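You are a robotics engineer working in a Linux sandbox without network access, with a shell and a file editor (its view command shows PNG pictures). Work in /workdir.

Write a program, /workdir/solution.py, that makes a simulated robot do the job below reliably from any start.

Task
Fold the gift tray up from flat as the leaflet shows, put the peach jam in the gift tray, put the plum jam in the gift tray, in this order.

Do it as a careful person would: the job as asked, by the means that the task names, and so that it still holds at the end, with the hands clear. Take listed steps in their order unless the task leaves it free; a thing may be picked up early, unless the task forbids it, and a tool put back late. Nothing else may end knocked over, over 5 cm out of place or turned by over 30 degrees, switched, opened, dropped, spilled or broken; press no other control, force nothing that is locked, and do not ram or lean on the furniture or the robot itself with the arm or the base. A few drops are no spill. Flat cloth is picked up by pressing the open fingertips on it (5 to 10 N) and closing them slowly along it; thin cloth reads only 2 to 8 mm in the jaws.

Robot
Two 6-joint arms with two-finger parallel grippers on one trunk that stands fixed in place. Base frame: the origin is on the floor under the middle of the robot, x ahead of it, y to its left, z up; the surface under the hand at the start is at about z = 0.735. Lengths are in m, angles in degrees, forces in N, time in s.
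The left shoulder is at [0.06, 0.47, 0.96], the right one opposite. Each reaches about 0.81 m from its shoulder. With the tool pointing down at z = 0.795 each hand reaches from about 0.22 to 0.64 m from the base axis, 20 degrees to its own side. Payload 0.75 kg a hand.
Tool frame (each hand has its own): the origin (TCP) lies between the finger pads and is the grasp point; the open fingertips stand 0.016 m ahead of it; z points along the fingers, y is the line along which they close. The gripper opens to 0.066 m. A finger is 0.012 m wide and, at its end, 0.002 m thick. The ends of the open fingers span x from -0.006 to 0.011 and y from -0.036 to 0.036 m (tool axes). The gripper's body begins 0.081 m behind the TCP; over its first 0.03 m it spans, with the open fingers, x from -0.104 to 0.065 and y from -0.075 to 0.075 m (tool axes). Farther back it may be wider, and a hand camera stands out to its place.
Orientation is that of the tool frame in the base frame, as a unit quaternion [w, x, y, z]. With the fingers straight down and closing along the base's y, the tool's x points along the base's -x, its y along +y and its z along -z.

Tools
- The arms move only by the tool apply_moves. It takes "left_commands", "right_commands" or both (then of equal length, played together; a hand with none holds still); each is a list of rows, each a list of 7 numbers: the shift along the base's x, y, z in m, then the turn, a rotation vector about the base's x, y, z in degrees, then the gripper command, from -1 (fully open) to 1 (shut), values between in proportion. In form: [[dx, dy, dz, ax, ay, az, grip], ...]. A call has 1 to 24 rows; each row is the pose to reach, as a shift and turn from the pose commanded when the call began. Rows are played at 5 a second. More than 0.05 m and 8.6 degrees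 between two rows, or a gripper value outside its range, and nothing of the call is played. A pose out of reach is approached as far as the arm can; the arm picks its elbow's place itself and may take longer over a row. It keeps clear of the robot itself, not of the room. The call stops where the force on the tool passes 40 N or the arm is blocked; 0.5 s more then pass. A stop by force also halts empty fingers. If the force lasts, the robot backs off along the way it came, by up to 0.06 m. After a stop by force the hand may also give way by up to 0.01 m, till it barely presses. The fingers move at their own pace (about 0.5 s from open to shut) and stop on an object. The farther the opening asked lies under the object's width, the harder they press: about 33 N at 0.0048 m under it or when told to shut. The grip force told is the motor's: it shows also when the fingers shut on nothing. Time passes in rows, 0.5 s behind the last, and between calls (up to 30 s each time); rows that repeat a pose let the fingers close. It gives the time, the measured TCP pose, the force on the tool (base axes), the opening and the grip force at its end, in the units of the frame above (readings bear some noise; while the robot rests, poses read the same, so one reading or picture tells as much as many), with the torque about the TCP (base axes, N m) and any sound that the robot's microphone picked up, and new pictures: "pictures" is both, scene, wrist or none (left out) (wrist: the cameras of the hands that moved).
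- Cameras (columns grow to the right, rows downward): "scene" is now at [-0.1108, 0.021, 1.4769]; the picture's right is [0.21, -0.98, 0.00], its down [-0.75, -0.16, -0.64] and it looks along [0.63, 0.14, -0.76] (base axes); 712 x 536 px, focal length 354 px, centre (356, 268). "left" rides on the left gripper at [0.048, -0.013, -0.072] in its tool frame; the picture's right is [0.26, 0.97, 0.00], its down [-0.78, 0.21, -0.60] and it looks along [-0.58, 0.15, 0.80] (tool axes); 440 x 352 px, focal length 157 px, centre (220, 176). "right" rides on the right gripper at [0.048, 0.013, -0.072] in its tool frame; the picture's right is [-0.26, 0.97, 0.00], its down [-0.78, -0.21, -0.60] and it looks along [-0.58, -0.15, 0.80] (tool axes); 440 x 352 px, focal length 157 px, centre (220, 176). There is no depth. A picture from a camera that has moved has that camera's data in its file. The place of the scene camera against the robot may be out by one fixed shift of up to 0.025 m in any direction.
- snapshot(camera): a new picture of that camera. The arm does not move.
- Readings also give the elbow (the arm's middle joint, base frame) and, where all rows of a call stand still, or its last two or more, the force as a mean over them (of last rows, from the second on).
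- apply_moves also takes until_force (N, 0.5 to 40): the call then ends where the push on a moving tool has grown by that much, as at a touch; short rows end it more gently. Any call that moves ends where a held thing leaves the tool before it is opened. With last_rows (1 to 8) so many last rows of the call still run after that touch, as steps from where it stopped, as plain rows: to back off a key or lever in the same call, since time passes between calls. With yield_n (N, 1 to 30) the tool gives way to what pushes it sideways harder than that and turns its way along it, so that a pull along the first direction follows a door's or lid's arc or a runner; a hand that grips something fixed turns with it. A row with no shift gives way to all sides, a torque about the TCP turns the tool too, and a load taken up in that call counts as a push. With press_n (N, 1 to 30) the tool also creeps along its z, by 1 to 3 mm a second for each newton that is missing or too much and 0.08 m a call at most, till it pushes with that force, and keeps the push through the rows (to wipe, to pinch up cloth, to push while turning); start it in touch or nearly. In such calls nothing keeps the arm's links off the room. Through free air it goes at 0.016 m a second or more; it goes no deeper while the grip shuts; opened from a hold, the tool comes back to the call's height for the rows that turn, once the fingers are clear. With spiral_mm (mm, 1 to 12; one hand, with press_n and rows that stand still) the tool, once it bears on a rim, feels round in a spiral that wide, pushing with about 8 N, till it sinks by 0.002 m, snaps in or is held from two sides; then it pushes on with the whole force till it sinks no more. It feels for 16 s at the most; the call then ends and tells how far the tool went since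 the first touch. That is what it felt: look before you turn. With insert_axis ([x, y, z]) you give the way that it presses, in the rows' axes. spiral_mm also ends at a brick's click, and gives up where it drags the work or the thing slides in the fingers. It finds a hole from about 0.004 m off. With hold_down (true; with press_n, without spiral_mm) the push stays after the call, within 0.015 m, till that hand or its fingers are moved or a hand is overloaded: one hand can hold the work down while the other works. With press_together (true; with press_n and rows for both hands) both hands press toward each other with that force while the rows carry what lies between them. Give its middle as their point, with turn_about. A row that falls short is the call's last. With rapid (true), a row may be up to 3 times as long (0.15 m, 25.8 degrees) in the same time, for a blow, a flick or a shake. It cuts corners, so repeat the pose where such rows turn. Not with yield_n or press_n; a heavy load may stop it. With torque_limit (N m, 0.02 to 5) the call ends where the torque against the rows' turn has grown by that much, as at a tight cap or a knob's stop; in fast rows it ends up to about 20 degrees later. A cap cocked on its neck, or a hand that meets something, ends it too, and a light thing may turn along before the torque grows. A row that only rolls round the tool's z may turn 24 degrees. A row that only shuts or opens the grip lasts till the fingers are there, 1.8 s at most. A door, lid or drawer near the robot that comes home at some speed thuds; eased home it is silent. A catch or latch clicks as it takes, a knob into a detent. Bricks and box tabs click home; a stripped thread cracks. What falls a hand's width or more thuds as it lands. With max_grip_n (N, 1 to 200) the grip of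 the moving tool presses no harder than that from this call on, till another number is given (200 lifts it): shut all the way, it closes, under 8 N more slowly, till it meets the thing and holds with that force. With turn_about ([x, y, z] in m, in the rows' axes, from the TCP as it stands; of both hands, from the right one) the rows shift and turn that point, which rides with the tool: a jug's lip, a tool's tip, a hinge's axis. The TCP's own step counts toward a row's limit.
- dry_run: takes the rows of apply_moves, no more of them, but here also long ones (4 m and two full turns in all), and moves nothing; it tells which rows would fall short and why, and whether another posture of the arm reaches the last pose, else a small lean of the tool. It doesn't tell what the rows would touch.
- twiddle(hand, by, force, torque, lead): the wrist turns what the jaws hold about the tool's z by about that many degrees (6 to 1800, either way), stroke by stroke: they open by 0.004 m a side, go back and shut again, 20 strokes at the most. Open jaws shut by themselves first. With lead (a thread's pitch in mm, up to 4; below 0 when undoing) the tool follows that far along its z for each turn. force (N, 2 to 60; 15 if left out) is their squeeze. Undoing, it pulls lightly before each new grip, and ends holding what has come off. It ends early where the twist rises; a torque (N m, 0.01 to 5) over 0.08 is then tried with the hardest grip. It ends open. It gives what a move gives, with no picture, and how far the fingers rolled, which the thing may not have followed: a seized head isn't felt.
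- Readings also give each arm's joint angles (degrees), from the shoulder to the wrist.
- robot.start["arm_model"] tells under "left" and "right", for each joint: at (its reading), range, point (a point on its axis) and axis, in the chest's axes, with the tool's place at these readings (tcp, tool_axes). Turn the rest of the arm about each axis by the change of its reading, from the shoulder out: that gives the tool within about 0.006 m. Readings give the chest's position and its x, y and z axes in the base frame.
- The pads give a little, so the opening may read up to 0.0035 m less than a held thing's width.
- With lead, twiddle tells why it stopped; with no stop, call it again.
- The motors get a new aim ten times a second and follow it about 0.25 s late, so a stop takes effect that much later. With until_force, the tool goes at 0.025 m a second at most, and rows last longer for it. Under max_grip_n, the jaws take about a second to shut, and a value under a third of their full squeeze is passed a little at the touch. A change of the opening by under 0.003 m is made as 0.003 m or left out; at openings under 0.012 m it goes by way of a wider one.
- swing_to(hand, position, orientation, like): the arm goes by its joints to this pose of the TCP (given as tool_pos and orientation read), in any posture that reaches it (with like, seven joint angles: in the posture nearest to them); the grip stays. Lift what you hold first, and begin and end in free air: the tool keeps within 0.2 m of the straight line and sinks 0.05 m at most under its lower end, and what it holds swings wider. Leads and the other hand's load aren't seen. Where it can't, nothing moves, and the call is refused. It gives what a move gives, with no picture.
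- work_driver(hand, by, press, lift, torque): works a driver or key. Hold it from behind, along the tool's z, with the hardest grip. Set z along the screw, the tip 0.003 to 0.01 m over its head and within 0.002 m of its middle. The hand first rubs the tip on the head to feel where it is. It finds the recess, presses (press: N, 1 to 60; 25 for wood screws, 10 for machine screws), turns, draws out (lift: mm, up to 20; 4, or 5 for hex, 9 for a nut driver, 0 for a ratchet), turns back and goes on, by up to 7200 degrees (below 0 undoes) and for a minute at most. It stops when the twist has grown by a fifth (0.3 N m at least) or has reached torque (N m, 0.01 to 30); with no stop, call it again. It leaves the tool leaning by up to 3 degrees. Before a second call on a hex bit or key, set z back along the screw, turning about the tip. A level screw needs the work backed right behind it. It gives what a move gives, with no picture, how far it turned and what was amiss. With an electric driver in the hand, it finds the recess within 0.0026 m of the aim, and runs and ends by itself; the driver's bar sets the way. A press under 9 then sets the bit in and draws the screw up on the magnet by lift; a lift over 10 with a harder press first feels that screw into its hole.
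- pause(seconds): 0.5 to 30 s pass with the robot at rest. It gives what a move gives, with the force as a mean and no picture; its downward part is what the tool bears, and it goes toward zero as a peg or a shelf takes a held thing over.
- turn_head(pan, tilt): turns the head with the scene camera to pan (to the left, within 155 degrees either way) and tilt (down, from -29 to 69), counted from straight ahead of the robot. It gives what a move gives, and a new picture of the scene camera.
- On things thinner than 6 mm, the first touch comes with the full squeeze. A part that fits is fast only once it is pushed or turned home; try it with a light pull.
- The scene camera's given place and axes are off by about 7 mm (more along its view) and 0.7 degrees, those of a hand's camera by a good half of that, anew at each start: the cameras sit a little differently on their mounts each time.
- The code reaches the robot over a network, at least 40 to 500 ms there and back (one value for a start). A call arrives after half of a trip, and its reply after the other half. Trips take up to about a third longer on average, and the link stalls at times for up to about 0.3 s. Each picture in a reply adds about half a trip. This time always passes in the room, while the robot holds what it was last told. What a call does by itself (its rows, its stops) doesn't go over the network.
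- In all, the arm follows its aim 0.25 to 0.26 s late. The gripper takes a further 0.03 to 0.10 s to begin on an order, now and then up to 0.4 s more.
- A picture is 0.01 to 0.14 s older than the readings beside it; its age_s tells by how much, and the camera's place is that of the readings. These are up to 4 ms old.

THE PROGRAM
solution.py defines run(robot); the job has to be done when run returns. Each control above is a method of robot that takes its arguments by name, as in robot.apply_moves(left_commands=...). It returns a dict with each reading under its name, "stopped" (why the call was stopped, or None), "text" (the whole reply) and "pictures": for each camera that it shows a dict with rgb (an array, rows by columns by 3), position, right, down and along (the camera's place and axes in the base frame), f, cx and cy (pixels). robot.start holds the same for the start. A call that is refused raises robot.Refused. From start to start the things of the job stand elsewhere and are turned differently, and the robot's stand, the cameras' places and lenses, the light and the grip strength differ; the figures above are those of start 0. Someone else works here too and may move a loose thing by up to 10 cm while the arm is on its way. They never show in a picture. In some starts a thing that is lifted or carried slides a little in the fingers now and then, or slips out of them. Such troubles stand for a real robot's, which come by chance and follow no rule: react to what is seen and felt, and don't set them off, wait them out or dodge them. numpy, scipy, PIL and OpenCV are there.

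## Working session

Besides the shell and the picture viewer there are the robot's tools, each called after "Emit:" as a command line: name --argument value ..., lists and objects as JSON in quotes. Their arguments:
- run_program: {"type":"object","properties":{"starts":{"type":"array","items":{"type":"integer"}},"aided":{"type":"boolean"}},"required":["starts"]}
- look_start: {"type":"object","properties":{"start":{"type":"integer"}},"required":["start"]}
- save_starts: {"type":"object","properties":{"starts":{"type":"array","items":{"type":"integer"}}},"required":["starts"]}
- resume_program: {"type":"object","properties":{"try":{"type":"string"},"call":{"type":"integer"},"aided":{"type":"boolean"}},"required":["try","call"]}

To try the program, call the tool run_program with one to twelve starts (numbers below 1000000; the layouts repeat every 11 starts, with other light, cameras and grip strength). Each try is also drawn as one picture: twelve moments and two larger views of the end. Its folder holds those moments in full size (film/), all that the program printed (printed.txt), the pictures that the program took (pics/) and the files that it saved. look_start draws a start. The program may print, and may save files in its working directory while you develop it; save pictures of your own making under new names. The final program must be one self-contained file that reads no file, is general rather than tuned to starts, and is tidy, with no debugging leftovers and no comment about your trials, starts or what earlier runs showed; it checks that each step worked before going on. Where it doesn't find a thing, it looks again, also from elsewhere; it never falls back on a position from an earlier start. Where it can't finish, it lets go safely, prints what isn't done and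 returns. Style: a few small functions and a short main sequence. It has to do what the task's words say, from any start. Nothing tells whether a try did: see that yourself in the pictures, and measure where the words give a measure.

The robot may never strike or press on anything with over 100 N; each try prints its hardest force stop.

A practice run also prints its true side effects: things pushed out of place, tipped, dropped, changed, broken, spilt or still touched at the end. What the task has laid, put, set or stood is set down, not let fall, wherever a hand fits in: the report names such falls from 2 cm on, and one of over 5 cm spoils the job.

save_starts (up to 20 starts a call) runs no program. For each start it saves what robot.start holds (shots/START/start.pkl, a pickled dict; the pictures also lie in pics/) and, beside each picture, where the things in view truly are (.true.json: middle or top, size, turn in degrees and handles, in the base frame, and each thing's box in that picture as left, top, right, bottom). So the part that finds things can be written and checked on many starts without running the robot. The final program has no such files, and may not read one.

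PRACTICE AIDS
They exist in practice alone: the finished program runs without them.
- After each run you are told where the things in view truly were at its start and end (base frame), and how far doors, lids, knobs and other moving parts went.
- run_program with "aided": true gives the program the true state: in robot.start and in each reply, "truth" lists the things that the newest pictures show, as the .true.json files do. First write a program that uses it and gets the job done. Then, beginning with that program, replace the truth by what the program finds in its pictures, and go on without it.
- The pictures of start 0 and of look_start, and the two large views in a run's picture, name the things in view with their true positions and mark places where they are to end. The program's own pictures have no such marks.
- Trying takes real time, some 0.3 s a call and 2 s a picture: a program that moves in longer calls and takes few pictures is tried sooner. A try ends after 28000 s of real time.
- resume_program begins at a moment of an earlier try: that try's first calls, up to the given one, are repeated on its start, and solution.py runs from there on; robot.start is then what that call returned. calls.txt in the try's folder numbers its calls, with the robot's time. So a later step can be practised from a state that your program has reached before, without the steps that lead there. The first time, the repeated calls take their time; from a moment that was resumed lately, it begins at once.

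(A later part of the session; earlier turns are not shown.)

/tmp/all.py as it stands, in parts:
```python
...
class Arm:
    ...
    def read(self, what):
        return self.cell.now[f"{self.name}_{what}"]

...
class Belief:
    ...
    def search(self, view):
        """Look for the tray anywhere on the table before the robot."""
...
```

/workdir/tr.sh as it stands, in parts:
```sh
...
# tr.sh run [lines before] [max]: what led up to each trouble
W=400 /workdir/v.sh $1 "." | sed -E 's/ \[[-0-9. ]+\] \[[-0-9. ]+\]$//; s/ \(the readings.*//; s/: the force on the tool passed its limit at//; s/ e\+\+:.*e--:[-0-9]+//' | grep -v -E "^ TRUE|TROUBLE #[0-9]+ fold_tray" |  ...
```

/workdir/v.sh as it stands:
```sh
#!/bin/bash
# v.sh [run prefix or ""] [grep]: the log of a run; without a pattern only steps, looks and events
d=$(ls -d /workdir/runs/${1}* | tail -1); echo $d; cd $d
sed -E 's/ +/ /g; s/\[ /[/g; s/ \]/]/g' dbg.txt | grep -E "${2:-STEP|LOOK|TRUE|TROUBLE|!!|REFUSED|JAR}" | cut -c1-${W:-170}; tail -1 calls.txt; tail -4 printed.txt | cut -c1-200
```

Emit:
run_program --starts '[882795,583964,376,948714,977317]' --aided true

```text
start 882795: the program ran to its end; ended at 603 s after 311 calls; force stops 0; side effects: none; picture: runs/123_start882795/film.png
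truly, at the start (base frame, m): gift tray middle [0.464, -0.081, 0.736], turned -64.0 degrees; peach jam middle [0.624, 0.245, 0.782], turned 102.0 degrees; gift tray inside top [0.468, -0.08, 0.738], turned -64.0 degrees; plum jam middle [0.515, 0.237, 0.782], turned 82.0 degrees; gift tray front wall middle [0.389, -0.118, 0.736], turned to -0.0 degrees (shut 90.0, open 0.0); gift tray left front ear middle [0.341, -0.014, 0.736], turned to -0.0 degrees (shut 90.0, open 0.0); gift tray right front ear middle [0.44, -0.22, 0.736], turned to -0.0 degrees (shut 90.0, open 0.0); gift tray left outer wall middle [0.412, 0.027, 0.736], turned to 0.0 degrees (shut 90.0, open 0.0); gift tray left wall top middle [0.399, 0.053, 0.736], turned to -0.0 degrees (shut 90.0, open 0.0); gift tray right outer wall middle [0.516, -0.189, 0.736], turned to 0.0 degrees (shut 90.0, open 0.0); gift tray left inner wall middle [0.386, 0.08, 0.736], turned to -0.0 degrees (shut 90.0, open 0.0); gift tray right wall top middle [0.529, -0.216, 0.736], turned to -0.0 degrees (shut 90.0, open 0.0); gift tray back wall middle [0.539, -0.045, 0.736], turned to -0.0 degrees (shut 90.0, open 0.0); gift tray right inner wall middle [0.542, -0.243, 0.736], turned to -0.0 degrees (shut 90.0, open 0.0); gift tray left back ear middle [0.488, 0.057, 0.736], turned to 0.0 degrees (shut 90.0, open 0.0); gift tray right back ear middle [0.588, -0.149, 0.736], turned to -0.0 degrees (shut 90.0, open 0.0)
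truly, at the end (base frame, m): gift tray middle [0.347, -0.048, 0.736], turned -89.0 degrees; peach jam middle [0.347, -0.086, 0.773], turned 61.0 degrees; gift tray inside top [0.351, -0.048, 0.738], turned -89.0 degrees; plum jam middle [0.344, -0.01, 0.773], turned 50.0 degrees; gift tray right wall top middle [0.349, -0.138, 0.79], turned to 88.5 degrees (shut 90.0, open 0.0); gift tray right outer wall middle [0.349, -0.142, 0.763], turned to 89.5 degrees (shut 90.0, open 0.0); small jam board middle [0.569, 0.241, 0.741], turned 94.0 degrees; gift tray right inner wall middle [0.349, -0.135, 0.764], turned to 90.8 degrees (shut 90.0, open 0.0); gift tray right front ear middle [0.317, -0.139, 0.762], turned to 89.5 degrees (shut 90.0, open 0.0); gift tray left wall top middle [0.346, 0.042, 0.789], turned to 89.5 degrees (shut 90.0, open 0.0); gift tray left outer wall middle [0.346, 0.045, 0.763], turned to 89.5 degrees (shut 90.0, open 0.0); gift tray left inner wall middle [0.346, 0.038, 0.763], turned to 89.7 degrees (shut 90.0, open 0.0); gift tray back wall middle [0.404, -0.047, 0.763], turned to 89.4 degrees (shut 90.0, open 0.0); gift tray front wall middle [0.291, -0.049, 0.763], turned to 90.2 degrees (shut 90.0, open 0.0)
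truly, parts that move: gift tray front wall turns from 90 (shut) to 0 (open) degrees: -0 at the start, -0 to 158.7 on the way, 90.2 at the end; gift tray left front ear turns from 90 (shut) to 0 (open) degrees: -0 at the start, -71.5 to 140.8 on the way, 89.5 at the end; gift tray right front ear turns from 90 (shut) to 0 (open) degrees: -0 at the start, -71.5 to 136.6 on the way, 89.5 at the end; gift tray left outer wall turns from 90 (shut) to 0 (open) degrees: 0 at the start, 0 to 90.5 on the way, 89.5 at the end; gift tray left wall top turns from 90 (shut) to 0 (open) degrees: -0 at the start, -0 to 99 on the way, 89.5 at the end; gift tray right outer wall turns from 90 (shut) to 0 (open) degrees: 0 at the start, 0 to 90.5 on the way, 89.5 at the end; gift tray left inner wall turns from 90 (shut) to 0 (open) degrees: -0 at the start, -0 to 109.5 on the way, 89.7 at the end; gift tray right wall top turns from 90 (shut) to 0 (open) degrees: -0 at the start, -0.1 to 99.3 on the way, 88.5 at the end
All done.

start 583964: the program ran to its end; ended at 1428 s after 732 calls; force stops 13, the hardest at 40 N; side effects: none; picture: runs/123_start583964/film.png
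truly, at the start (base frame, m): gift tray middle [0.42, -0.04, 0.736], turned 162.0 degrees; peach jam middle [0.447, 0.326, 0.782], turned -121.0 degrees; gift tray inside top [0.419, -0.044, 0.738], turned 162.0 degrees; plum jam middle [0.532, 0.256, 0.782], turned -141.0 degrees; gift tray back wall middle [0.394, -0.119, 0.736], turned to -0.0 degrees (shut 90.0, open 0.0); gift tray right back ear middle [0.286, -0.082, 0.736], turned to -0.0 degrees (shut 90.0, open 0.0); gift tray right outer wall middle [0.306, -0.003, 0.736], turned to 0.0 degrees (shut 90.0, open 0.0); gift tray right wall top middle [0.278, 0.007, 0.736], turned to -0.0 degrees (shut 90.0, open 0.0); small jam board middle [0.49, 0.291, 0.741], turned -129.0 degrees; gift tray right inner wall middle [0.25, 0.016, 0.736], turned to -0.0 degrees (shut 90.0, open 0.0); gift tray right front ear middle [0.337, 0.073, 0.736], turned to -0.0 degrees (shut 90.0, open 0.0); gift tray front wall middle [0.447, 0.039, 0.736], turned to -0.0 degrees (shut 90.0, open 0.0); gift tray left back ear middle [0.503, -0.154, 0.736], turned to 0.0 degrees (shut 90.0, open 0.0); gift tray left outer wall middle [0.534, -0.078, 0.736], turned to 0.0 degrees (shut 90.0, open 0.0); gift tray left wall top middle [0.562, -0.088, 0.736], turned to -0.0 degrees (shut 90.0, open 0.0); gift tray left front ear middle [0.555, 0.001, 0.736], turned to -0.0 degrees (shut 90.0, open 0.0)
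truly, at the end (base frame, m): gift tray middle [0.367, -0.072, 0.736], turned 104.0 degrees; peach jam middle [0.447, 0.326, 0.782], turned -121.0 degrees; gift tray inside top [0.363, -0.072, 0.738], turned 104.0 degrees; plum jam middle [0.532, 0.256, 0.782], turned -141.0 degrees; gift tray left wall top middle [0.397, -0.196, 0.78], turned to 26.6 degrees (shut 90.0, open 0.0); gift tray left inner wall middle [0.392, -0.175, 0.797], turned to 72.5 degrees (shut 90.0, open 0.0); small jam board middle [0.49, 0.291, 0.741], turned -129.0 degrees; gift tray left outer wall middle [0.393, -0.179, 0.757], turned to 49.9 degrees (shut 90.0, open 0.0); gift tray left back ear middle [0.356, -0.169, 0.763], turned to 84.3 degrees (shut 90.0, open 0.0); gift tray left front ear middle [0.421, -0.154, 0.763], turned to 84.4 degrees (shut 90.0, open 0.0); gift tray back wall middle [0.311, -0.085, 0.763], turned to 87.3 degrees (shut 90.0, open 0.0); gift tray front wall middle [0.423, -0.058, 0.763], turned to 87.4 degrees (shut 90.0, open 0.0)
truly, parts that move: gift tray back wall turns from 90 (shut) to 0 (open) degrees: -0 at the start, -0 to 158.3 on the way, 87.3 at the end; gift tray right back ear turns from 90 (shut) to 0 (open) degrees: -0 at the start, -70.1 to 136.4 on the way, 89.5 at the end; gift tray right outer wall turns from 90 (shut) to 0 (open) degrees: 0 at the start, 0 to 90.5 on the way, 89.4 at the end; gift tray right wall top turns from 90 (shut) to 0 (open) degrees: -0 at the start, -0.1 to 99.2 on the way, 86.7 at the end; gift tray right inner wall turns from 90 (shut) to 0 (open) degrees: -0 at the start, -0 to 101.9 on the way, 92.5 at the end; gift tray right front ear turns from 90 (shut) to 0 (open) degrees: -0 at the start, -69 to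 148.1 on the way, 89.5 at the end; gift tray front wall turns from 90 (shut) to 0 (open) degrees: -0 at the start, -0 to 158 on the way, 87.4 at the end; gift tray left back ear turns from 90 (shut) to 0 (open) degrees: 0 at the start, -70.1 to 141.2 on the way, 84.3 at the end
Beginning anew: stopped in row 2 (left hand): the force on the tool passed its limit at 40 N (the readings are from after the stop); the commanded pose is now the measured one
Beginning anew: stopped in row 11 (right hand): the arm was blocked; the commanded pose is now the measured one
Beginning anew: stopped in row 10 (right hand): the arm was blocked; the commanded pose is now the measured one
Beginning anew: stopped in row 21 (right hand): the force on the tool passed its limit at 40 N (the readings are from after the stop); the commanded pose is now the measured one
Beginning anew: the hand that held the tray down has backed off
Beginning anew: the hand that held the tray down has backed off
Beginning anew: the hand that held the tray down has backed off
Beginning anew: the hand that held the tray down has backed off
Beginning anew: stopped in row 20 (right hand): the force on the tool passed its limit at 40 N (the readings are from after the stop); the commanded pose is now the measured one
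Beginning anew: the hand that held the tray down has backed off
Beginning anew: the hand that held the tray down has backed off
Beginning anew: the hand that held the tray down has backed off
Beginning anew: stopped in row 21 (right hand): the force on the tool passed its limit at 40 N (the readings are from after the stop); the commanded pose is now the measured one
Beginning anew: the hand that held the tray down has backed off
Beginning anew: the hand that held the tray down has backed off
Not done: fold the gift tray; put the peach jam in the tray; put the plum jam in the tray

start 376: the program ran to its end; ended at 572 s after 295 calls; force stops 1, the hardest at 40 N; side effects: none; picture: runs/123_start376/film.png
truly, at the start (base frame, m): gift tray middle [0.418, -0.121, 0.736], turned 35.0 degrees; peach jam middle [0.396, 0.23, 0.782], turned -37.0 degrees; gift tray inside top [0.416, -0.118, 0.738], turned 35.0 degrees; plum jam middle [0.475, 0.308, 0.782], turned -57.0 degrees; gift tray left back ear middle [0.278, -0.12, 0.736], turned to 0.0 degrees (shut 90.0, open 0.0); gift tray back wall middle [0.37, -0.053, 0.736], turned to -0.0 degrees (shut 90.0, open 0.0); gift tray left outer wall middle [0.32, -0.19, 0.736], turned to 0.0 degrees (shut 90.0, open 0.0); gift tray left wall top middle [0.296, -0.207, 0.736], turned to -0.0 degrees (shut 90.0, open 0.0); gift tray left inner wall middle [0.272, -0.224, 0.736], turned to -0.0 degrees (shut 90.0, open 0.0); small jam board middle [0.436, 0.269, 0.741], turned -45.0 degrees; gift tray left front ear middle [0.372, -0.254, 0.736], turned to -0.0 degrees (shut 90.0, open 0.0); gift tray front wall middle [0.466, -0.189, 0.736], turned to -0.0 degrees (shut 90.0, open 0.0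); gift tray right back ear middle [0.465, 0.012, 0.736], turned to -0.0 degrees (shut 90.0, open 0.0); gift tray right outer wall middle [0.516, -0.051, 0.736], turned to 0.0 degrees (shut 90.0, open 0.0); gift tray right wall top middle [0.541, -0.034, 0.736], turned to -0.0 degrees (shut 90.0, open 0.0); gift tray right front ear middle [0.559, -0.121, 0.736], turned to -0.0 degrees (shut 90.0, open 0.0)
truly, at the end (base frame, m): gift tray middle [0.352, -0.048, 0.736], turned -90.0 degrees; peach jam middle [0.352, -0.085, 0.773], turned -64.0 degrees; gift tray inside top [0.356, -0.048, 0.738], turned -90.0 degrees; plum jam middle [0.351, -0.01, 0.773], turned -95.0 degrees; small jam board middle [0.436, 0.269, 0.741], turned -45.0 degrees; gift tray right wall top middle [0.352, -0.138, 0.789], turned to 89.9 degrees (shut 90.0, open 0.0); gift tray right outer wall middle [0.352, -0.141, 0.763], turned to 89.5 degrees (shut 90.0, open 0.0); gift tray right inner wall middle [0.352, -0.134, 0.763], turned to 89.3 degrees (shut 90.0, open 0.0); gift tray right front ear middle [0.321, -0.138, 0.762], turned to 89.5 degrees (shut 90.0, open 0.0); gift tray left wall top middle [0.351, 0.043, 0.789], turned to 89.6 degrees (shut 90.0, open 0.0); gift tray left outer wall middle [0.351, 0.046, 0.763], turned to 89.5 degrees (shut 90.0, open 0.0); gift tray left inner wall middle [0.351, 0.039, 0.763], turned to 89.6 degrees (shut 90.0, open 0.0); gift tray back wall middle [0.408, -0.047, 0.763], turned to 89.4 degrees (shut 90.0, open 0.0); gift tray front wall middle [0.295, -0.048, 0.763], turned to 90.1 degrees (shut 90.0, open 0.0)
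truly, parts that move: gift tray left back ear turns from 90 (shut) to 0 (open) degrees: 0 at the start, -72 to 145.8 on the way, 89.5 at the end; gift tray back wall turns from 90 (shut) to 0 (open) degrees: -0 at the start, -0 to 158.9 on the way, 89.4 at the end; gift tray left outer wall turns from 90 (shut) to 0 (open) degrees: 0 at the start, 0 to 90.5 on the way, 89.5 at the end; gift tray left wall top turns from 90 (shut) to 0 (open) degrees: -0 at the start, -0 to 99.4 on the way, 89.6 at the end; gift tray left inner wall turns from 90 (shut) to 0 (open) degrees: -0 at the start, -0 to 103 on the way, 89.6 at the end; gift tray left front ear turns from 90 (shut) to 0 (open) degrees: -0 at the start, -46.2 to 139.5 on the way, 89.5 at the end; gift tray front wall turns from 90 (shut) to 0 (open) degrees: -0 at the start, -0 to 151.3 on the way, 90.1 at the end; gift tray right back ear turns from 90 (shut) to 0 (open) degrees: -0 at the start, -72 to 147.4 on the way, 89.5 at the end
Beginning anew: stopped in row 2 (left hand): the force on the tool passed its limit at 40 N (the readings are from after the stop); the commanded pose is now the measured one
All done.

start 948714: the program ran to its end; ended at 664 s after 351 calls; force stops 2, the hardest at 40 N; side effects: none; picture: runs/123_start948714/film.png
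truly, at the start (base frame, m): gift tray middle [0.451, -0.083, 0.736], turned 97.0 degrees; peach jam middle [0.389, 0.352, 0.782], turned -138.0 degrees; gift tray inside top [0.447, -0.084, 0.738], turned 97.0 degrees; plum jam middle [0.451, 0.261, 0.782], turned -158.0 degrees; gift tray back wall middle [0.369, -0.094, 0.736], turned to -0.0 degrees (shut 90.0, open 0.0); gift tray left back ear middle [0.385, -0.207, 0.736], turned to 0.0 degrees (shut 90.0, open 0.0); gift tray left outer wall middle [0.467, -0.202, 0.736], turned to 0.0 degrees (shut 90.0, open 0.0); gift tray left wall top middle [0.47, -0.232, 0.736], turned to -0.0 degrees (shut 90.0, open 0.0); gift tray front wall middle [0.534, -0.072, 0.736], turned to -0.0 degrees (shut 90.0, open 0.0); gift tray right back ear middle [0.355, 0.02, 0.736], turned to -0.0 degrees (shut 90.0, open 0.0); gift tray right outer wall middle [0.436, 0.036, 0.736], turned to 0.0 degrees (shut 90.0, open 0.0); gift tray left front ear middle [0.547, -0.186, 0.736], turned to -0.0 degrees (shut 90.0, open 0.0); gift tray left inner wall middle [0.474, -0.261, 0.736], turned to -0.0 degrees (shut 90.0, open 0.0); gift tray right wall top middle [0.432, 0.066, 0.736], turned to -0.0 degrees (shut 90.0, open 0.0); gift tray right front ear middle [0.517, 0.041, 0.736], turned to -0.0 degrees (shut 90.0, open 0.0); small jam board middle [0.42, 0.306, 0.741], turned -146.0 degrees
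truly, at the end (base frame, m): gift tray middle [0.346, -0.045, 0.736], turned 91.0 degrees; peach jam middle [0.347, -0.085, 0.773], turned 178.0 degrees; gift tray inside top [0.342, -0.045, 0.738], turned 91.0 degrees; plum jam middle [0.343, -0.008, 0.773], turned 171.0 degrees; small jam board middle [0.42, 0.306, 0.741], turned -146.0 degrees; gift tray left wall top middle [0.348, -0.135, 0.79], turned to 88.9 degrees (shut 90.0, open 0.0); gift tray left outer wall middle [0.348, -0.138, 0.763], turned to 89.5 degrees (shut 90.0, open 0.0); gift tray left inner wall middle [0.348, -0.131, 0.764], turned to 90.3 degrees (shut 90.0, open 0.0); gift tray left back ear middle [0.316, -0.136, 0.762], turned to 89.5 degrees (shut 90.0, open 0.0); gift tray right wall top middle [0.344, 0.045, 0.789], turned to 90.7 degrees (shut 90.0, open 0.0); gift tray right outer wall middle [0.344, 0.049, 0.763], turned to 89.5 degrees (shut 90.0, open 0.0); gift tray front wall middle [0.403, -0.043, 0.763], turned to 89.4 degrees (shut 90.0, open 0.0); gift tray right inner wall middle [0.344, 0.042, 0.763], turned to 88.6 degrees (shut 90.0, open 0.0); gift tray back wall middle [0.289, -0.046, 0.763], turned to 90.0 degrees (shut 90.0, open 0.0)
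truly, parts that move: gift tray back wall turns from 90 (shut) to 0 (open) degrees: -0 at the start, -0 to 155.5 on the way, 90 at the end; gift tray left back ear turns from 90 (shut) to 0 (open) degrees: 0 at the start, -61 to 135.3 on the way, 89.5 at the end; gift tray left outer wall turns from 90 (shut) to 0 (open) degrees: 0 at the start, 0 to 90.5 on the way, 89.5 at the end; gift tray left wall top turns from 90 (shut) to 0 (open) degrees: -0 at the start, -0.1 to 99.2 on the way, 88.9 at the end; gift tray front wall turns from 90 (shut) to 0 (open) degrees: -0 at the start, -0 to 147.7 on the way, 89.4 at the end; gift tray right back ear turns from 90 (shut) to 0 (open) degrees: -0 at the start, -61 to 140.5 on the way, 89.5 at the end; gift tray right outer wall turns from 90 (shut) to 0 (open) degrees: 0 at the start, 0 to 90.5 on the way, 89.5 at the end; gift tray left front ear turns from 90 (shut) to 0 (open) degrees: -0 at the start, -31.4 to 142.5 on the way, 89.5 at the end
Beginning anew: stopped in row 4 (left hand): the force on the tool passed its limit at 40 N (the readings are from after the stop); the commanded pose is now the measured one
Beginning anew: stopped in row 4 (left hand): the force on the tool passed its limit at 40 N (the readings are from after the stop); the commanded pose is now the measured one
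All done.

start 977317: the program ran to its end; ended at 636 s after 309 calls; force stops 0; side effects: none; picture: runs/123_start977317/film.png
truly, at the start (base frame, m): gift tray middle [0.42, -0.012, 0.736], turned -66.0 degrees; peach jam middle [0.559, 0.241, 0.782], turned 71.0 degrees; gift tray inside top [0.423, -0.01, 0.738], turned -66.0 degrees; plum jam middle [0.461, 0.292, 0.782], turned 51.0 degrees; gift tray front wall middle [0.344, -0.047, 0.736], turned to -0.0 degrees (shut 90.0, open 0.0); gift tray right front ear middle [0.393, -0.15, 0.736], turned to -0.0 degrees (shut 90.0, open 0.0); gift tray right outer wall middle [0.469, -0.121, 0.736], turned to 0.0 degrees (shut 90.0, open 0.0); gift tray right wall top middle [0.482, -0.148, 0.736], turned to -0.0 degrees (shut 90.0, open 0.0); gift tray left front ear middle [0.298, 0.058, 0.736], turned to -0.0 degrees (shut 90.0, open 0.0); small jam board middle [0.51, 0.267, 0.741], turned 63.0 degrees; gift tray right inner wall middle [0.494, -0.175, 0.736], turned to -0.0 degrees (shut 90.0, open 0.0); gift tray left inner wall middle [0.345, 0.151, 0.736], turned to -0.0 degrees (shut 90.0, open 0.0); gift tray back wall middle [0.495, 0.022, 0.736], turned to -0.0 degrees (shut 90.0, open 0.0); gift tray left outer wall middle [0.37, 0.097, 0.736], turned to 0.0 degrees (shut 90.0, open 0.0); gift tray right back ear middle [0.542, -0.083, 0.736], turned to -0.0 degrees (shut 90.0, open 0.0); gift tray left wall top middle [0.358, 0.124, 0.736], turned to -0.0 degrees (shut 90.0, open 0.0)
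truly, at the end (base frame, m): gift tray middle [0.348, -0.041, 0.736], turned -90.0 degrees; peach jam middle [0.345, -0.075, 0.773], turned 33.0 degrees; gift tray inside top [0.352, -0.041, 0.738], turned -90.0 degrees; plum jam middle [0.347, -0.003, 0.773], turned 17.0 degrees; small jam board middle [0.51, 0.266, 0.741], turned 63.0 degrees; gift tray right wall top middle [0.347, -0.132, 0.79], turned to 87.5 degrees (shut 90.0, open 0.0); gift tray right outer wall middle [0.347, -0.135, 0.763], turned to 89.5 degrees (shut 90.0, open 0.0); gift tray right inner wall middle [0.347, -0.128, 0.764], turned to 91.7 degrees (shut 90.0, open 0.0); gift tray right front ear middle [0.316, -0.131, 0.762], turned to 89.5 degrees (shut 90.0, open 0.0); gift tray left wall top middle [0.348, 0.049, 0.79], turned to 87.7 degrees (shut 90.0, open 0.0); gift tray left outer wall middle [0.348, 0.052, 0.763], turned to 89.5 degrees (shut 90.0, open 0.0); gift tray back wall middle [0.404, -0.041, 0.763], turned to 89.4 degrees (shut 90.0, open 0.0); gift tray left inner wall middle [0.348, 0.045, 0.764], turned to 91.5 degrees (shut 90.0, open 0.0)
truly, parts that move: gift tray front wall turns from 90 (shut) to 0 (open) degrees: -0 at the start, -0 to 155.7 on the way, 90.1 at the end; gift tray right front ear turns from 90 (shut) to 0 (open) degrees: -0 at the start, -61.6 to 138 on the way, 89.5 at the end; gift tray right outer wall turns from 90 (shut) to 0 (open) degrees: 0 at the start, 0 to 90.5 on the way, 89.5 at the end; gift tray right wall top turns from 90 (shut) to 0 (open) degrees: -0 at the start, -0.2 to 98.6 on the way, 87.5 at the end; gift tray left front ear turns from 90 (shut) to 0 (open) degrees: -0 at the start, -61.6 to 139.1 on the way, 89.5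 at the end; gift tray right inner wall turns from 90 (shut) to 0 (open) degrees: -0 at the start, -0 to 109.8 on the way, 91.7 at the end; gift tray left inner wall turns from 90 (shut) to 0 (open) degrees: -0 at the start, -0 to 109.7 on the way, 91.5 at the end; gift tray back wall turns from 90 (shut) to 0 (open) degrees: -0 at the start, -0 to 158.1 on the way, 89.4 at the end
All done.
```

```bash
cd /workdir; W=400 ./v.sh 123_start583964 "." | sed -E 's/ \[[-0-9. ]+\] \[[-0-9. ]+\]$//; s/ \(the readings.*//; s/: the force on the tool passed its limit at//; s/ e-\+:[-0-9]+ e--:[-0-9]+//; s/ o-:.*i-:[0-9]+//; s/; the commanded.*//' > /tmp/l.txt; n=$(grep -n "STEP.*fold_end right" /tmp/l.txt | head -1 | cut -d: -f1); sed -n "$n,$((n+62))p" /tmp/l.txt | cut -c1-150
```

```text
STEP #224 fold_end right
 #225 r approach [194 -12 92] d [1 1 0] F5 w66.0 | (347 -47 -90) w+:89 w-:90 e++:84 e+-:78
 #226 l approach [-30 -62 90] d [-2 -2 -3] F4 w40.1 | (347 -47 -90) w+:89 w-:90 e++:84 e+-:78
 LOOK #229 srl agr 0.97 0.96 (350 -50 -90) w+:90 w-:89 e++:85 e+-:78
 TRUE (347 -47 -90) w+:89 w-:90 e++:84 e+-:78
 #230 l grip_wall [-30 -61 25] d [2 -1 -3] F3 w40.1 | (347 -47 -90) w+:89 w-:90 e++:84 e+-:78
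 #231 l grip_wall [-30 -56 25] d [3 -1 -1] F8 w2.0 | (348 -48 -90) w+:89 w-:90 e++:84 e+-:78
 #232 l raise_flap [-30 -56 55] d [2 2 2] F6 w2.0 | (351 -47 -90) w+:89 w-:90 e++:84 e+-:78
 #233 r raise_flap [192 -12 28] d [0 1 -3] F10 w66.0 | (352 -47 -90) w+:89 w-:90 e++:84 e+-:78
 #234 r raise_flap [167 -12 28] d [2 2 -2] F10 w66.0 | (352 -47 -90) w+:89 w-:90 e++:84 e+-:78
 #235 l raise_flap [-30 -56 25] d [-2 -1 -2] F14 w2.0 | (347 -42 -90) w+:89 w-:90 e++:84 e+-:78 o+:4 t+:2 i+:2
 #236 r raise_flap [61 -12 99] d [3 1 -3] F13 w66.0 hold [-4 -2 12] | (347 -42 -90) w+:89 w-:89 e++:86 e+-:86 o+:50 t+:65 i+:13
 #238 r raise_flap [43 -12 91] d [2 1 -1] F8 w52.4 hold [-4 -2 13] | (347 -42 -90) w+:89 w-:89 e++:87 e+-:88 o+:65 t+:75 i+:9
 #240 r raise_flap [134 -12 139] d [-2 -1 1] F12 w66.0 hold [-2 0 13] | (347 -42 -90) w+:89 w-:90 e++:84 e+-:84 o+:33 t+:42
 #241 r fold_end [190 0 105] d [-2 2 2] F5 w59.8 hold [-3 -1 13] | (347 -42 -90) w+:89 w-:90 e++:84 e+-:84 o+:33 t+:42
 #242 l slide_tray [-30 -56 25] d [-2 -1 -2] F12 w2.0 | (348 -43 -90) w+:89 w-:90 e++:84 e+-:84 o+:32 t+:42
 LOOK #244 sr agr 0.90 0.71 (350 -47 -91) w+:90 w-:91 e++:85 e+-:79 o+:39 t+:15 i+:-2
 TRUE (348 -43 -90) w+:89 w-:90 e++:84 e+-:84 o+:32 t+:42
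 LOOK #244 sr agr 0.93 0.95 (350 -46 -90) w+:90 w-:90 e++:86 e+-:76 o+:34 t+:33 i+:9
 TRUE (348 -43 -90) w+:89 w-:90 e++:84 e+-:84 o+:32 t+:42
 #245 r roll_flap [172 0 73] d [0 2 1] F6 w13.9 hold [0 0 12] | (348 -43 -90) w+:89 w-:90 e++:84 e+-:84 o+:32 t+:42
 #246 r roll_flap [82 0 15] d [-4 4 7] F14 w43.2 hold [1 1 11] | (348 -43 -90) w+:92 w-:90 e++:108 e+-:89 o+:83 t+:4 i+:119
 #247 r roll_flap [95 0 15] d [-9 1 5] F24 w43.9 hold [3 0 10] | (346 -45 -91) w+:92 w-:90 e++:101 e+-:89 o+:81 t+:11 i+:115
 #248 r seat_tabs [90 0 26] d [-4 -2 -3] F23 w43.9 hold [2 -2 12] | (344 -46 -92) w+:91 w-:90 e++:89 e+-:88 o+:74 t+:8 i+:114
 #249 r seat_tabs [90 0 26] d [-4 -2 -3] F17 w44.2 hold [3 -1 11] | (345 -46 -91) w+:91 w-:90 e++:89 e+-:88 o+:74 t+:9 i+:112
 #250 r seat_tabs [90 0 26] d [-3 -2 -2] F12 w44.9 hold [2 -1 10] | (345 -46 -91) w+:91 w-:90 e++:89 e+-:88 o+:73 t+:15 i+:106
 #251 r seat_tabs [90 0 12] d [-3 -2 0] F11 w44.5 hold [3 0 10] | (344 -46 -92) w+:91 w-:90 e++:89 e+-:88 o+:72 t+:21 i+:101
 #252 r seat_tabs [90 0 12] d [-3 -2 -1] F6 w42.8 hold [2 0 11] | (344 -46 -92) w+:91 w-:90 e++:89 e+-:88 o+:73 t+:10 i+:111
 #253 r seat_tabs [90 0 26] d [-2 -4 -9] F22 w42.8 hold [2 -2 14] | (344 -47 -92) w+:91 w-:91 e++:89 e+-:89 o+:73 t+:8 i+:112
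 #254 r seat_tabs [90 0 26] d [-2 -4 -7] F22 w42.8 hold [0 -2 11] | (345 -47 -92) w+:91 w-:91 e++:89 e+-:89 o+:72 t+:10 i+:110
 #255 r seat_tabs [90 0 26] d [-2 -4 -7] F18 w43.2 hold [1 -3 11] | (345 -47 -91) w+:91 w-:91 e++:89 e+-:89 o+:72 t+:13 i+:107
 #256 r seat_tabs [90 0 12] d [-1 -4 0] F15 w43.9 hold [3 0 10] | (344 -47 -92) w+:91 w-:91 e++:89 e+-:89 o+:71 t+:16 i+:106
 #257 r seat_tabs [90 0 12] d [-1 -4 0] F11 w42.8 hold [2 -1 10] | (344 -47 -92) w+:91 w-:91 e++:89 e+-:89 o+:72 t+:12 i+:109
 #258 r seat_tabs [90 0 26] d [0 -5 -8] F21 w42.8 hold [2 -2 14] | (344 -48 -92) w+:91 w-:91 e++:89 e+-:88 o+:71 t+:10 i+:110
 #259 r seat_tabs [90 0 26] d [0 -4 -6] F21 w43.2 hold [2 -1 12] | (345 -48 -92) w+:91 w-:91 e++:88 e+-:88 o+:70 t+:12 i+:109
 #260 r seat_tabs [90 0 26] d [1 -5 -5] F14 w44.2 hold [2 0 11] | (345 -48 -91) w+:91 w-:91 e++:88 e+-:88 o+:68 t+:18 i+:102
 #261 r seat_tabs [90 0 12] d [2 -5 -2] F15 w44.5 hold [3 0 10] | (344 -47 -92) w+:91 w-:91 e++:88 e+-:88 o+:68 t+:21 i+:100
 #262 r seat_tabs [90 0 12] d [2 -4 -2] F15 w43.5 hold [4 1 10] | (345 -46 -92) w+:91 w-:91 e++:89 e+-:88 o+:68 t+:15 i+:106
 #263 !! stopped in row 11 (right hand): the arm was blocked
 #263 r press_ridge [91 -15 64] d [0 0 0] F3 w43.2 | (350 -63 -102) w+:91 w-:86 e++:88 e+-:86 o+:68 t+:2 i+:104
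TROUBLE #263 fold_end stopped in row 11 (right hand): the arm was blocked
TROUBLE #263 fold_tray stopped in row 11 (right hand): the arm was blocked
 #264 l let_go [-39 -49 113] d [6 4 15] F6 w23.8 | (353 -49 -103) w+:91 w-:88 e++:88 e+-:85 o+:50 t+:17 i+:105
 #265 r let_go [89 -14 144] d [-4 3 5] F7 w62.9 | (357 -34 -103) w+:91 w-:88 e++:87 e+-:84 o+:43 t+:20 i+:65
STEP #265 fold_tray
 #266 l park [-39 -49 125] d [6 4 16] F6 w23.8 | (357 -34 -103) w+:91 w-:88 e++:87 e+-:84 o+:43 t+:20 i+:65
 #268 l park [-466 7 245] d [-1 2 0] F6 w65.6 | (357 -34 -103) w+:91 w-:88 e++:87 e+-:84 o+:43 t+:20 i+:65
 #269 r park [89 -14 144] d [-6 4 10] F5 w62.9 | (357 -34 -103) w+:91 w-:88 e++:87 e+-:84 o+:43 t+:20 i+:65
 #271 r park [374 12 245] d [-1 -3 -1] F8 w66.0 | (357 -34 -103) w+:91 w-:88 e++:87 e+-:84 o+:43 t+:20 i+:65
 LOOK #272 s agr 0.97 0.93 (359 -37 -104) w+:90 w-:90 e++:86 e+-:76 o+:54 t+:43 i+:17
 TRUE (357 -34 -103) w+:91 w-:88 e++:87 e+-:84 o+:43 t+:20 i+:65
STEP #272 carry_tray
 #273 r approach [0 -57 90] d [1 0 -4] F5 w40.1 | (357 -34 -103) w+:91 w-:88 e++:87 e+-:84 o+:43 t+:20 i+:65
 LOOK #275 sr agr 0.95 0.96 (359 -37 -104) w+:90 w-:89 e++:86 e+-:76 o+:45 t+:54 i+:28
 TRUE (357 -34 -103) w+:91 w-:88 e++:87 e+-:84 o+:43 t+:20 i+:65
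 #276 r grip_wall [0 -62 25] d [0 0 1] F5 w40.1 | (357 -34 -103) w+:91 w-:88 e++:87 e+-:84 o+:43 t+:20 i+:65
 #277 r grip_wall [0 -57 25] d [2 0 0] F6 w2.0 | (356 -34 -103) w+:91 w-:89 e++:87 e+-:85 o+:42 t+:20 i+:65
 #278 r carry_tray [0 -57 25] d [0 0 1] F12 w2.0 | (342 -97 -90) w+:91 w-:90 e++:87 e+-:86 o+:42 t+:20 i+:65
 #279 r release_wall [0 -57 25] d [2 -1 -3] F4 w34.0 | (342 -97 -90) w+:91 w-:90 e++:87 e+-:86 o+:42 t+:20 i+:65
 #280 r release_wall [0 -57 90] d [2 0 -2] F7 w34.0 | (342 -97 -90) w+:91 w-:90 e++:87 e+-:86 o+:42 t+:20 i+:65
 LOOK #282 sr agr 0.94 0.94 (345 -101 -90) w+:90 w-:90 e++:86 e+-:76 o+:42 t+:52 i+:32
 TRUE (342 -97 -90) w+:91 w-:90 e++:87 e+-:86 o+:42 t+:20 i+:65
STEP #282 fold_end right
```

```bash
cd /workdir; cat > /tmp/rs.py <<'E'
import glob,re,sys
def st(l,s):
    l=l.split('|')[-1]
    g=lambda k:int((re.search(r'(?<![a-z])'+re.escape(k)+r':(-?\d+)',l) or '00')[1])
    return g('o'+s),g('t'+s),g('i'+s),g('e'+s+'+'),g('e'+s+'-')
for d in sorted(sum((glob.glob('/workdir/runs/%s*'%p) for p in sys.argv[1:]),[])):
    try: L=[re.sub(r' +',' ',l).replace('[ ','[') for l in open(d+'/dbg.txt').read().split('\n')]
    except: continue
    n=0
    for i,l in enumerate(L):
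        m=re.match(r' #\d+ ([lr]) raise_flap \[-?6[01] ',l)
        if m and n<2:
            n+=1; s='-' if m[1]=='l' else '+'
            look=next(x for x in L[i::-1] if x.startswith(' LOOK'))
            P=lambda x:[int(v) for v in re.search(r'\((-?\d+) (-?\d+) (-?\d+)\)',x).groups()]
            nxt=next((j for j in range(i,len(L)) if L[j].startswith(' LOOK')),None)
            roll=next((j for j in range(i,len(L)) if 'roll_flap' in L[j]),None)
            try: r=st(L[roll+1],s)[:3]
            except: r=None
            try: print(d.split('/')[-1].replace('start',''),m[1],'ears',st(L[i-1],s)[3:],'sweep',st(l,s)[:3],'2nd',st(L[i+1],s)[:3],'rest',st(L[i+2],s)[:3],'roll',r, 'd',re.search(r'd (\[.*?\])',l)[1])
            except Exception as e: pass
E
python3 /tmp/rs.py 114 115 119 123 | tr -d ',' | cut -c1-140
```

```text
114_337 l ears (83 81) sweep (86 6 5) 2nd (90 41 12) rest (50 21 0) roll (90 99 54) d [-3 0 -1]
114_337 r ears (84 79) sweep (86 10 6) 2nd (90 42 12) rest (50 21 0) roll (90 99 54) d [3 2 -1]
114_342 l ears (85 79) sweep (88 6 5) 2nd (90 41 11) rest (50 20 0) roll (89 99 56) d [-1 1 -2]
114_342 r ears (84 78) sweep (80 22 6) 2nd (90 38 11) rest (49 19 0) roll (90 99 56) d [2 1 -1]
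114_348 l ears (86 80) sweep (90 7 5) 2nd (90 44 12) rest (51 23 0) roll (90 99 54) d [-2 0 -1]
114_348 r ears (85 80) sweep (88 6 5) 2nd (90 46 11) rest (50 24 0) roll (90 99 56) d [0 -2 -3]
114_372 l ears (82 79) sweep (88 6 5) 2nd (90 41 12) rest (50 21 0) roll (90 95 61) d [-3 0 -3]
114_372 r ears (83 80) sweep (86 6 5) 2nd (90 36 12) rest (50 18 0) roll (90 99 54) d [3 1 -1]
114_379327 l ears (83 80) sweep (87 6 5) 2nd (90 39 12) rest (50 20 0) roll (90 99 57) d [-2 2 0]
114_379327 r ears (84 79) sweep (84 12 6) 2nd (90 35 12) rest (50 17 0) roll (89 98 55) d [2 1 -1]
114_941233 l ears (84 81) sweep (86 6 5) 2nd (90 35 12) rest (50 17 0) roll (90 99 55) d [-1 1 0]
114_941233 r ears (85 81) sweep (86 6 5) 2nd (90 37 12) rest (50 18 0) roll (90 99 54) d [1 1 -3]
115_307 l ears (83 80) sweep (87 6 5) 2nd (90 40 12) rest (50 20 0) roll (90 99 57) d [-2 1 -1]
115_307 r ears (84 76) sweep (82 16 6) 2nd (90 34 12) rest (49 16 0) roll (89 98 56) d [3 1 -3]
115_310 l ears (83 80) sweep (87 6 5) 2nd (90 39 12) rest (50 19 0) roll (90 99 54) d [-3 1 -2]
115_310 r ears (84 80) sweep (88 6 5) 2nd (90 41 12) rest (50 20 0) roll (90 99 56) d [2 0 -2]
115_314 l ears (84 80) sweep (87 6 5) 2nd (90 40 12) rest (50 19 0) roll (90 99 56) d [-3 0 -1]
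115_314 r ears (84 79) sweep (86 6 5) 2nd (90 38 12) rest (50 19 0) roll (90 99 56) d [2 0 -2]
115_342 l ears (84 79) sweep (86 6 5) 2nd (90 41 12) rest (50 20 0) roll (90 99 56) d [-3 1 -1]
115_342 r ears (84 78) sweep (82 18 6) 2nd (90 40 12) rest (49 20 0) roll (90 99 58) d [2 0 -1]
115_346 l ears (86 78) sweep (84 10 5) 2nd (90 41 12) rest (50 21 0) roll (90 99 55) d [-3 1 -1]
115_346 r ears (86 79) sweep (86 8 6) 2nd (90 36 12) rest (50 18 0) roll (90 99 54) d [1 0 -1]
115_353 l ears (86 80) sweep (87 6 5) 2nd (90 41 12) rest (50 20 0) roll (89 99 54) d [-1 2 -1]
115_353 r ears (87 77) sweep (60 54 12) 2nd (76 64 10) rest (40 35 0) roll (90 99 56) d [2 1 1]
115_379327 l ears (86 81) sweep (88 6 5) 2nd (90 40 12) rest (50 20 0) roll (90 99 55) d [-2 1 -2]
115_379327 r ears (86 78) sweep (84 15 6) 2nd (90 38 12) rest (50 20 0) roll (90 99 52) d [2 1 -2]
115_388 l ears (84 77) sweep (82 17 6) 2nd (90 38 12) rest (49 18 0) roll (90 99 54) d [-2 1 0]
119_307 l ears (82 79) sweep (87 6 5) 2nd (90 44 12) rest (50 22 0) roll (90 99 56) d [-3 1 -2]
119_307 r ears (80 79) sweep (84 9 5) 2nd (90 36 12) rest (49 18 0) roll (90 99 58) d [4 0 -3]
119_325 l ears (85 82) sweep (88 6 5) 2nd (90 43 11) rest (51 22 0) roll (90 99 54) d [-2 2 0]
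119_325 r ears (85 78) sweep (86 6 5) 2nd (90 36 12) rest (50 18 0) roll (90 99 56) d [3 0 -1]
119_376 l ears (84 80) sweep (88 6 5) 2nd (90 41 11) rest (50 20 0) roll (89 98 54) d [-3 1 -2]
119_376 r ears (86 77) sweep (81 17 6) 2nd (90 35 12) rest (49 17 0) roll (90 99 54) d [2 1 0]
119_388 l ears (84 79) sweep (88 6 5) 2nd (90 41 12) rest (50 20 0) roll (90 99 55) d [-2 1 -1]
119_388 r ears (85 78) sweep (83 15 6) 2nd (90 37 12) rest (49 18 0) roll (90 99 55) d [2 1 -1]
123_376 l ears (84 80) sweep (88 6 5) 2nd (90 41 12) rest (50 20 0) roll (90 99 54) d [-3 1 -2]
123_376 r ears (85 79) sweep (86 6 5) 2nd (90 34 13) rest (50 16 0) roll (89 98 55) d [1 0 -1]
123_583964 l ears (86 79) sweep (88 6 5) 2nd (90 46 12) rest (50 24 0) roll (90 99 54) d [-3 2 0]
123_583964 r ears (84 78) sweep (50 65 13) 2nd (65 75 9) rest (33 42 0) roll (83 4 119) d [3 1 -3]
123_882795 l ears (83 81) sweep (87 6 5) 2nd (90 44 11) rest (50 22 0) roll (90 99 57) d [-4 1 -3]
123_882795 r ears (84 78) sweep (86 8 5) 2nd (90 40 12) rest (50 20 0) roll (90 99 58) d [2 2 -1]
123_948714 l ears (83 81) sweep (88 6 5) 2nd (90 42 12) rest (50 21 0) roll (90 99 57) d [-1 1 -1]
123_948714 r ears (82 78) sweep (76 26 6) 2nd (90 35 10) rest (48 18 0) roll (90 99 58) d [2 0 -2]
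123_977317 l ears (86 80) sweep (89 6 5) 2nd (90 42 12) rest (50 21 0) roll (90 99 55) d [-2 2 -2]
123_977317 r ears (84 80) sweep (85 7 6) 2nd (90 33 12) rest (50 16 0) roll (89 99 56) d [2 1 -2]
```

```bash
cd /workdir; cat > /tmp/es.py <<'E'
import glob,re,sys,collections
import numpy as np
def g(l,k): return int((re.search(r'(?<![a-z])'+re.escape(k)+r':(-?\d+)',l.split('|')[-1]) or '00')[1])
R=collections.defaultdict(list)
for d in sorted(sum((glob.glob('/workdir/runs/%s*'%p) for p in sys.argv[1:]),[])):
    try: L=[re.sub(r' +',' ',l).replace('[ ','[') for l in open(d+'/dbg.txt').read().split('\n')]
    except: continue
    L=[l for l in L if '!!' not in l]
    for i,l in enumerate(L):
        m=re.match(r' #\d+ ([lr]) fold_ear \[(-?\d+) (-?\d+) (\d+)\] d \[(.*?)\] F(\d+)',l)
        if m and abs(int(m[2]))<85 and int(m[4])<40 and abs(int(m[3]))<45:
            s='-' if m[1]=='l' else '+'; w='+' if int(m[3])>0 else '-'; k='e'+s+w
            late=next((x for x in L[i:] if ' %s raise_flap'%m[1] in x),None)
            if late: R[m[1]+w].append((g(l,k),g(L[i+1],k),g(late,k),g(l,'w'+w),int(m[6]),*map(int,m[5].split())))
for k,v in sorted(R.items()):
    v=np.array(v); print(k,len(v),'held,released,at raise,wall,F,d:',v.mean(0).round(1),'sd',v.std(0).round(1)[:3],'min',v.min(0)[:3], 'slope',np.polyfit(v[:,0],v[:,2],1).round(2))
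E
python3 /tmp/es.py 114 115 119 123; W=400 ./v.sh 123_start583964 "fold_ear " | sed -E 's/ hold \[[-0-9 ]+\]//' | cut -c1-130 | head -14
```

```text
l+ 23 held,released,at raise,wall,F,d: [ 1.451e+02  8.420e+01  8.420e+01  8.520e+01  1.690e+01 -1.200e+00
  1.000e-01 -7.000e-01] sd [1.9 1.3 1.3] min [142  82  82] slope [  0.65 -10.31]
l- 23 held,released,at raise,wall,F,d: [137.7  80.   79.8  85.6  14.9  -1.4   1.2  -1. ] sd [1.6 1.1 1.1] min [134  78  77] slope [ 0.6  -2.95]
r+ 23 held,released,at raise,wall,F,d: [145.1  84.4  84.3  85.7  11.4   1.3  -0.2  -0.4] sd [2.1 1.3 1.3] min [139  81  81] slope [0.56 3.04]
r- 23 held,released,at raise,wall,F,d: [136.2  78.8  78.7  84.8   9.7   1.    1.2  -1.3] sd [1.8 1.2 1.2] min [133  76  76] slope [0.58 0.33]
/workdir/runs/123_start583964
 #151 r fold_ear [104 -102 30] d [-1 -1 0] F5 w0.0 | (346 -100 -90) w+:87 w-:85 e++:-37 e+-:-35 e-+:-37 e--:-36
 #152 r fold_ear [64 -25 25] d [2 3 -1] F7 w0.0 | (346 -100 -90) w+:87 w-:85 e++:-37 e+-:134 e-+:-37 e--:-36
 #154 r fold_ear [113 -23 75] d [2 -1 1] F8 w0.0 | (346 -100 -90) w+:87 w-:84 e++:-37 e+-:78 e-+:-37 e--:-36
 #155 r fold_ear [104 102 30] d [0 -3 -5] F4 w0.0 | (346 -100 -90) w+:87 w-:84 e++:-37 e+-:78 e-+:-37 e--:-36
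 #156 r fold_ear [64 25 25] d [3 -1 0] F12 w0.0 | (346 -100 -90) w+:87 w-:84 e++:144 e+-:78 e-+:-37 e--:-36
 #158 r fold_ear [113 23 75] d [1 -2 0] F9 w0.0 | (346 -100 -90) w+:85 w-:84 e++:84 e+-:78 e-+:-37 e--:-36
 #170 l fold_ear [-104 -102 30] d [1 1 3] F4 w0.0 | (346 -99 -90) w+:85 w-:84 e++:84 e+-:78 e-+:-37 e--:-36
 #171 l fold_ear [-64 -25 25] d [-3 1 0] F14 w0.0 | (346 -99 -90) w+:85 w-:85 e++:84 e+-:78 e-+:-37 e--:135
 #173 l fold_ear [-113 -23 75] d [0 1 3] F7 w0.0 | (346 -99 -90) w+:85 w-:84 e++:84 e+-:78 e-+:-37 e--:79
 #174 l fold_ear [-104 102 30] d [1 0 -1] F4 w0.0 | (346 -99 -90) w+:85 w-:84 e++:84 e+-:78 e-+:-37 e--:79
 #175 l fold_ear [-64 25 25] d [-1 1 0] F15 w0.0 | (346 -99 -90) w+:85 w-:84 e++:84 e+-:78 e-+:148 e--:79
 #177 l fold_ear [-113 23 75] d [0 4 7] F7 w0.0 | (347 -99 -90) w+:83 w-:84 e++:84 e+-:78 e-+:86 e--:79
 #415 r fold_ear [104 -102 30] d [-1 -1 -1] F5 w0.0 | (342 -46 -90) w+:86 w-:87 e++:84 e+-:83 e-+:90 e--:90 o+:45 t+:26 i+:72 o-:8
```

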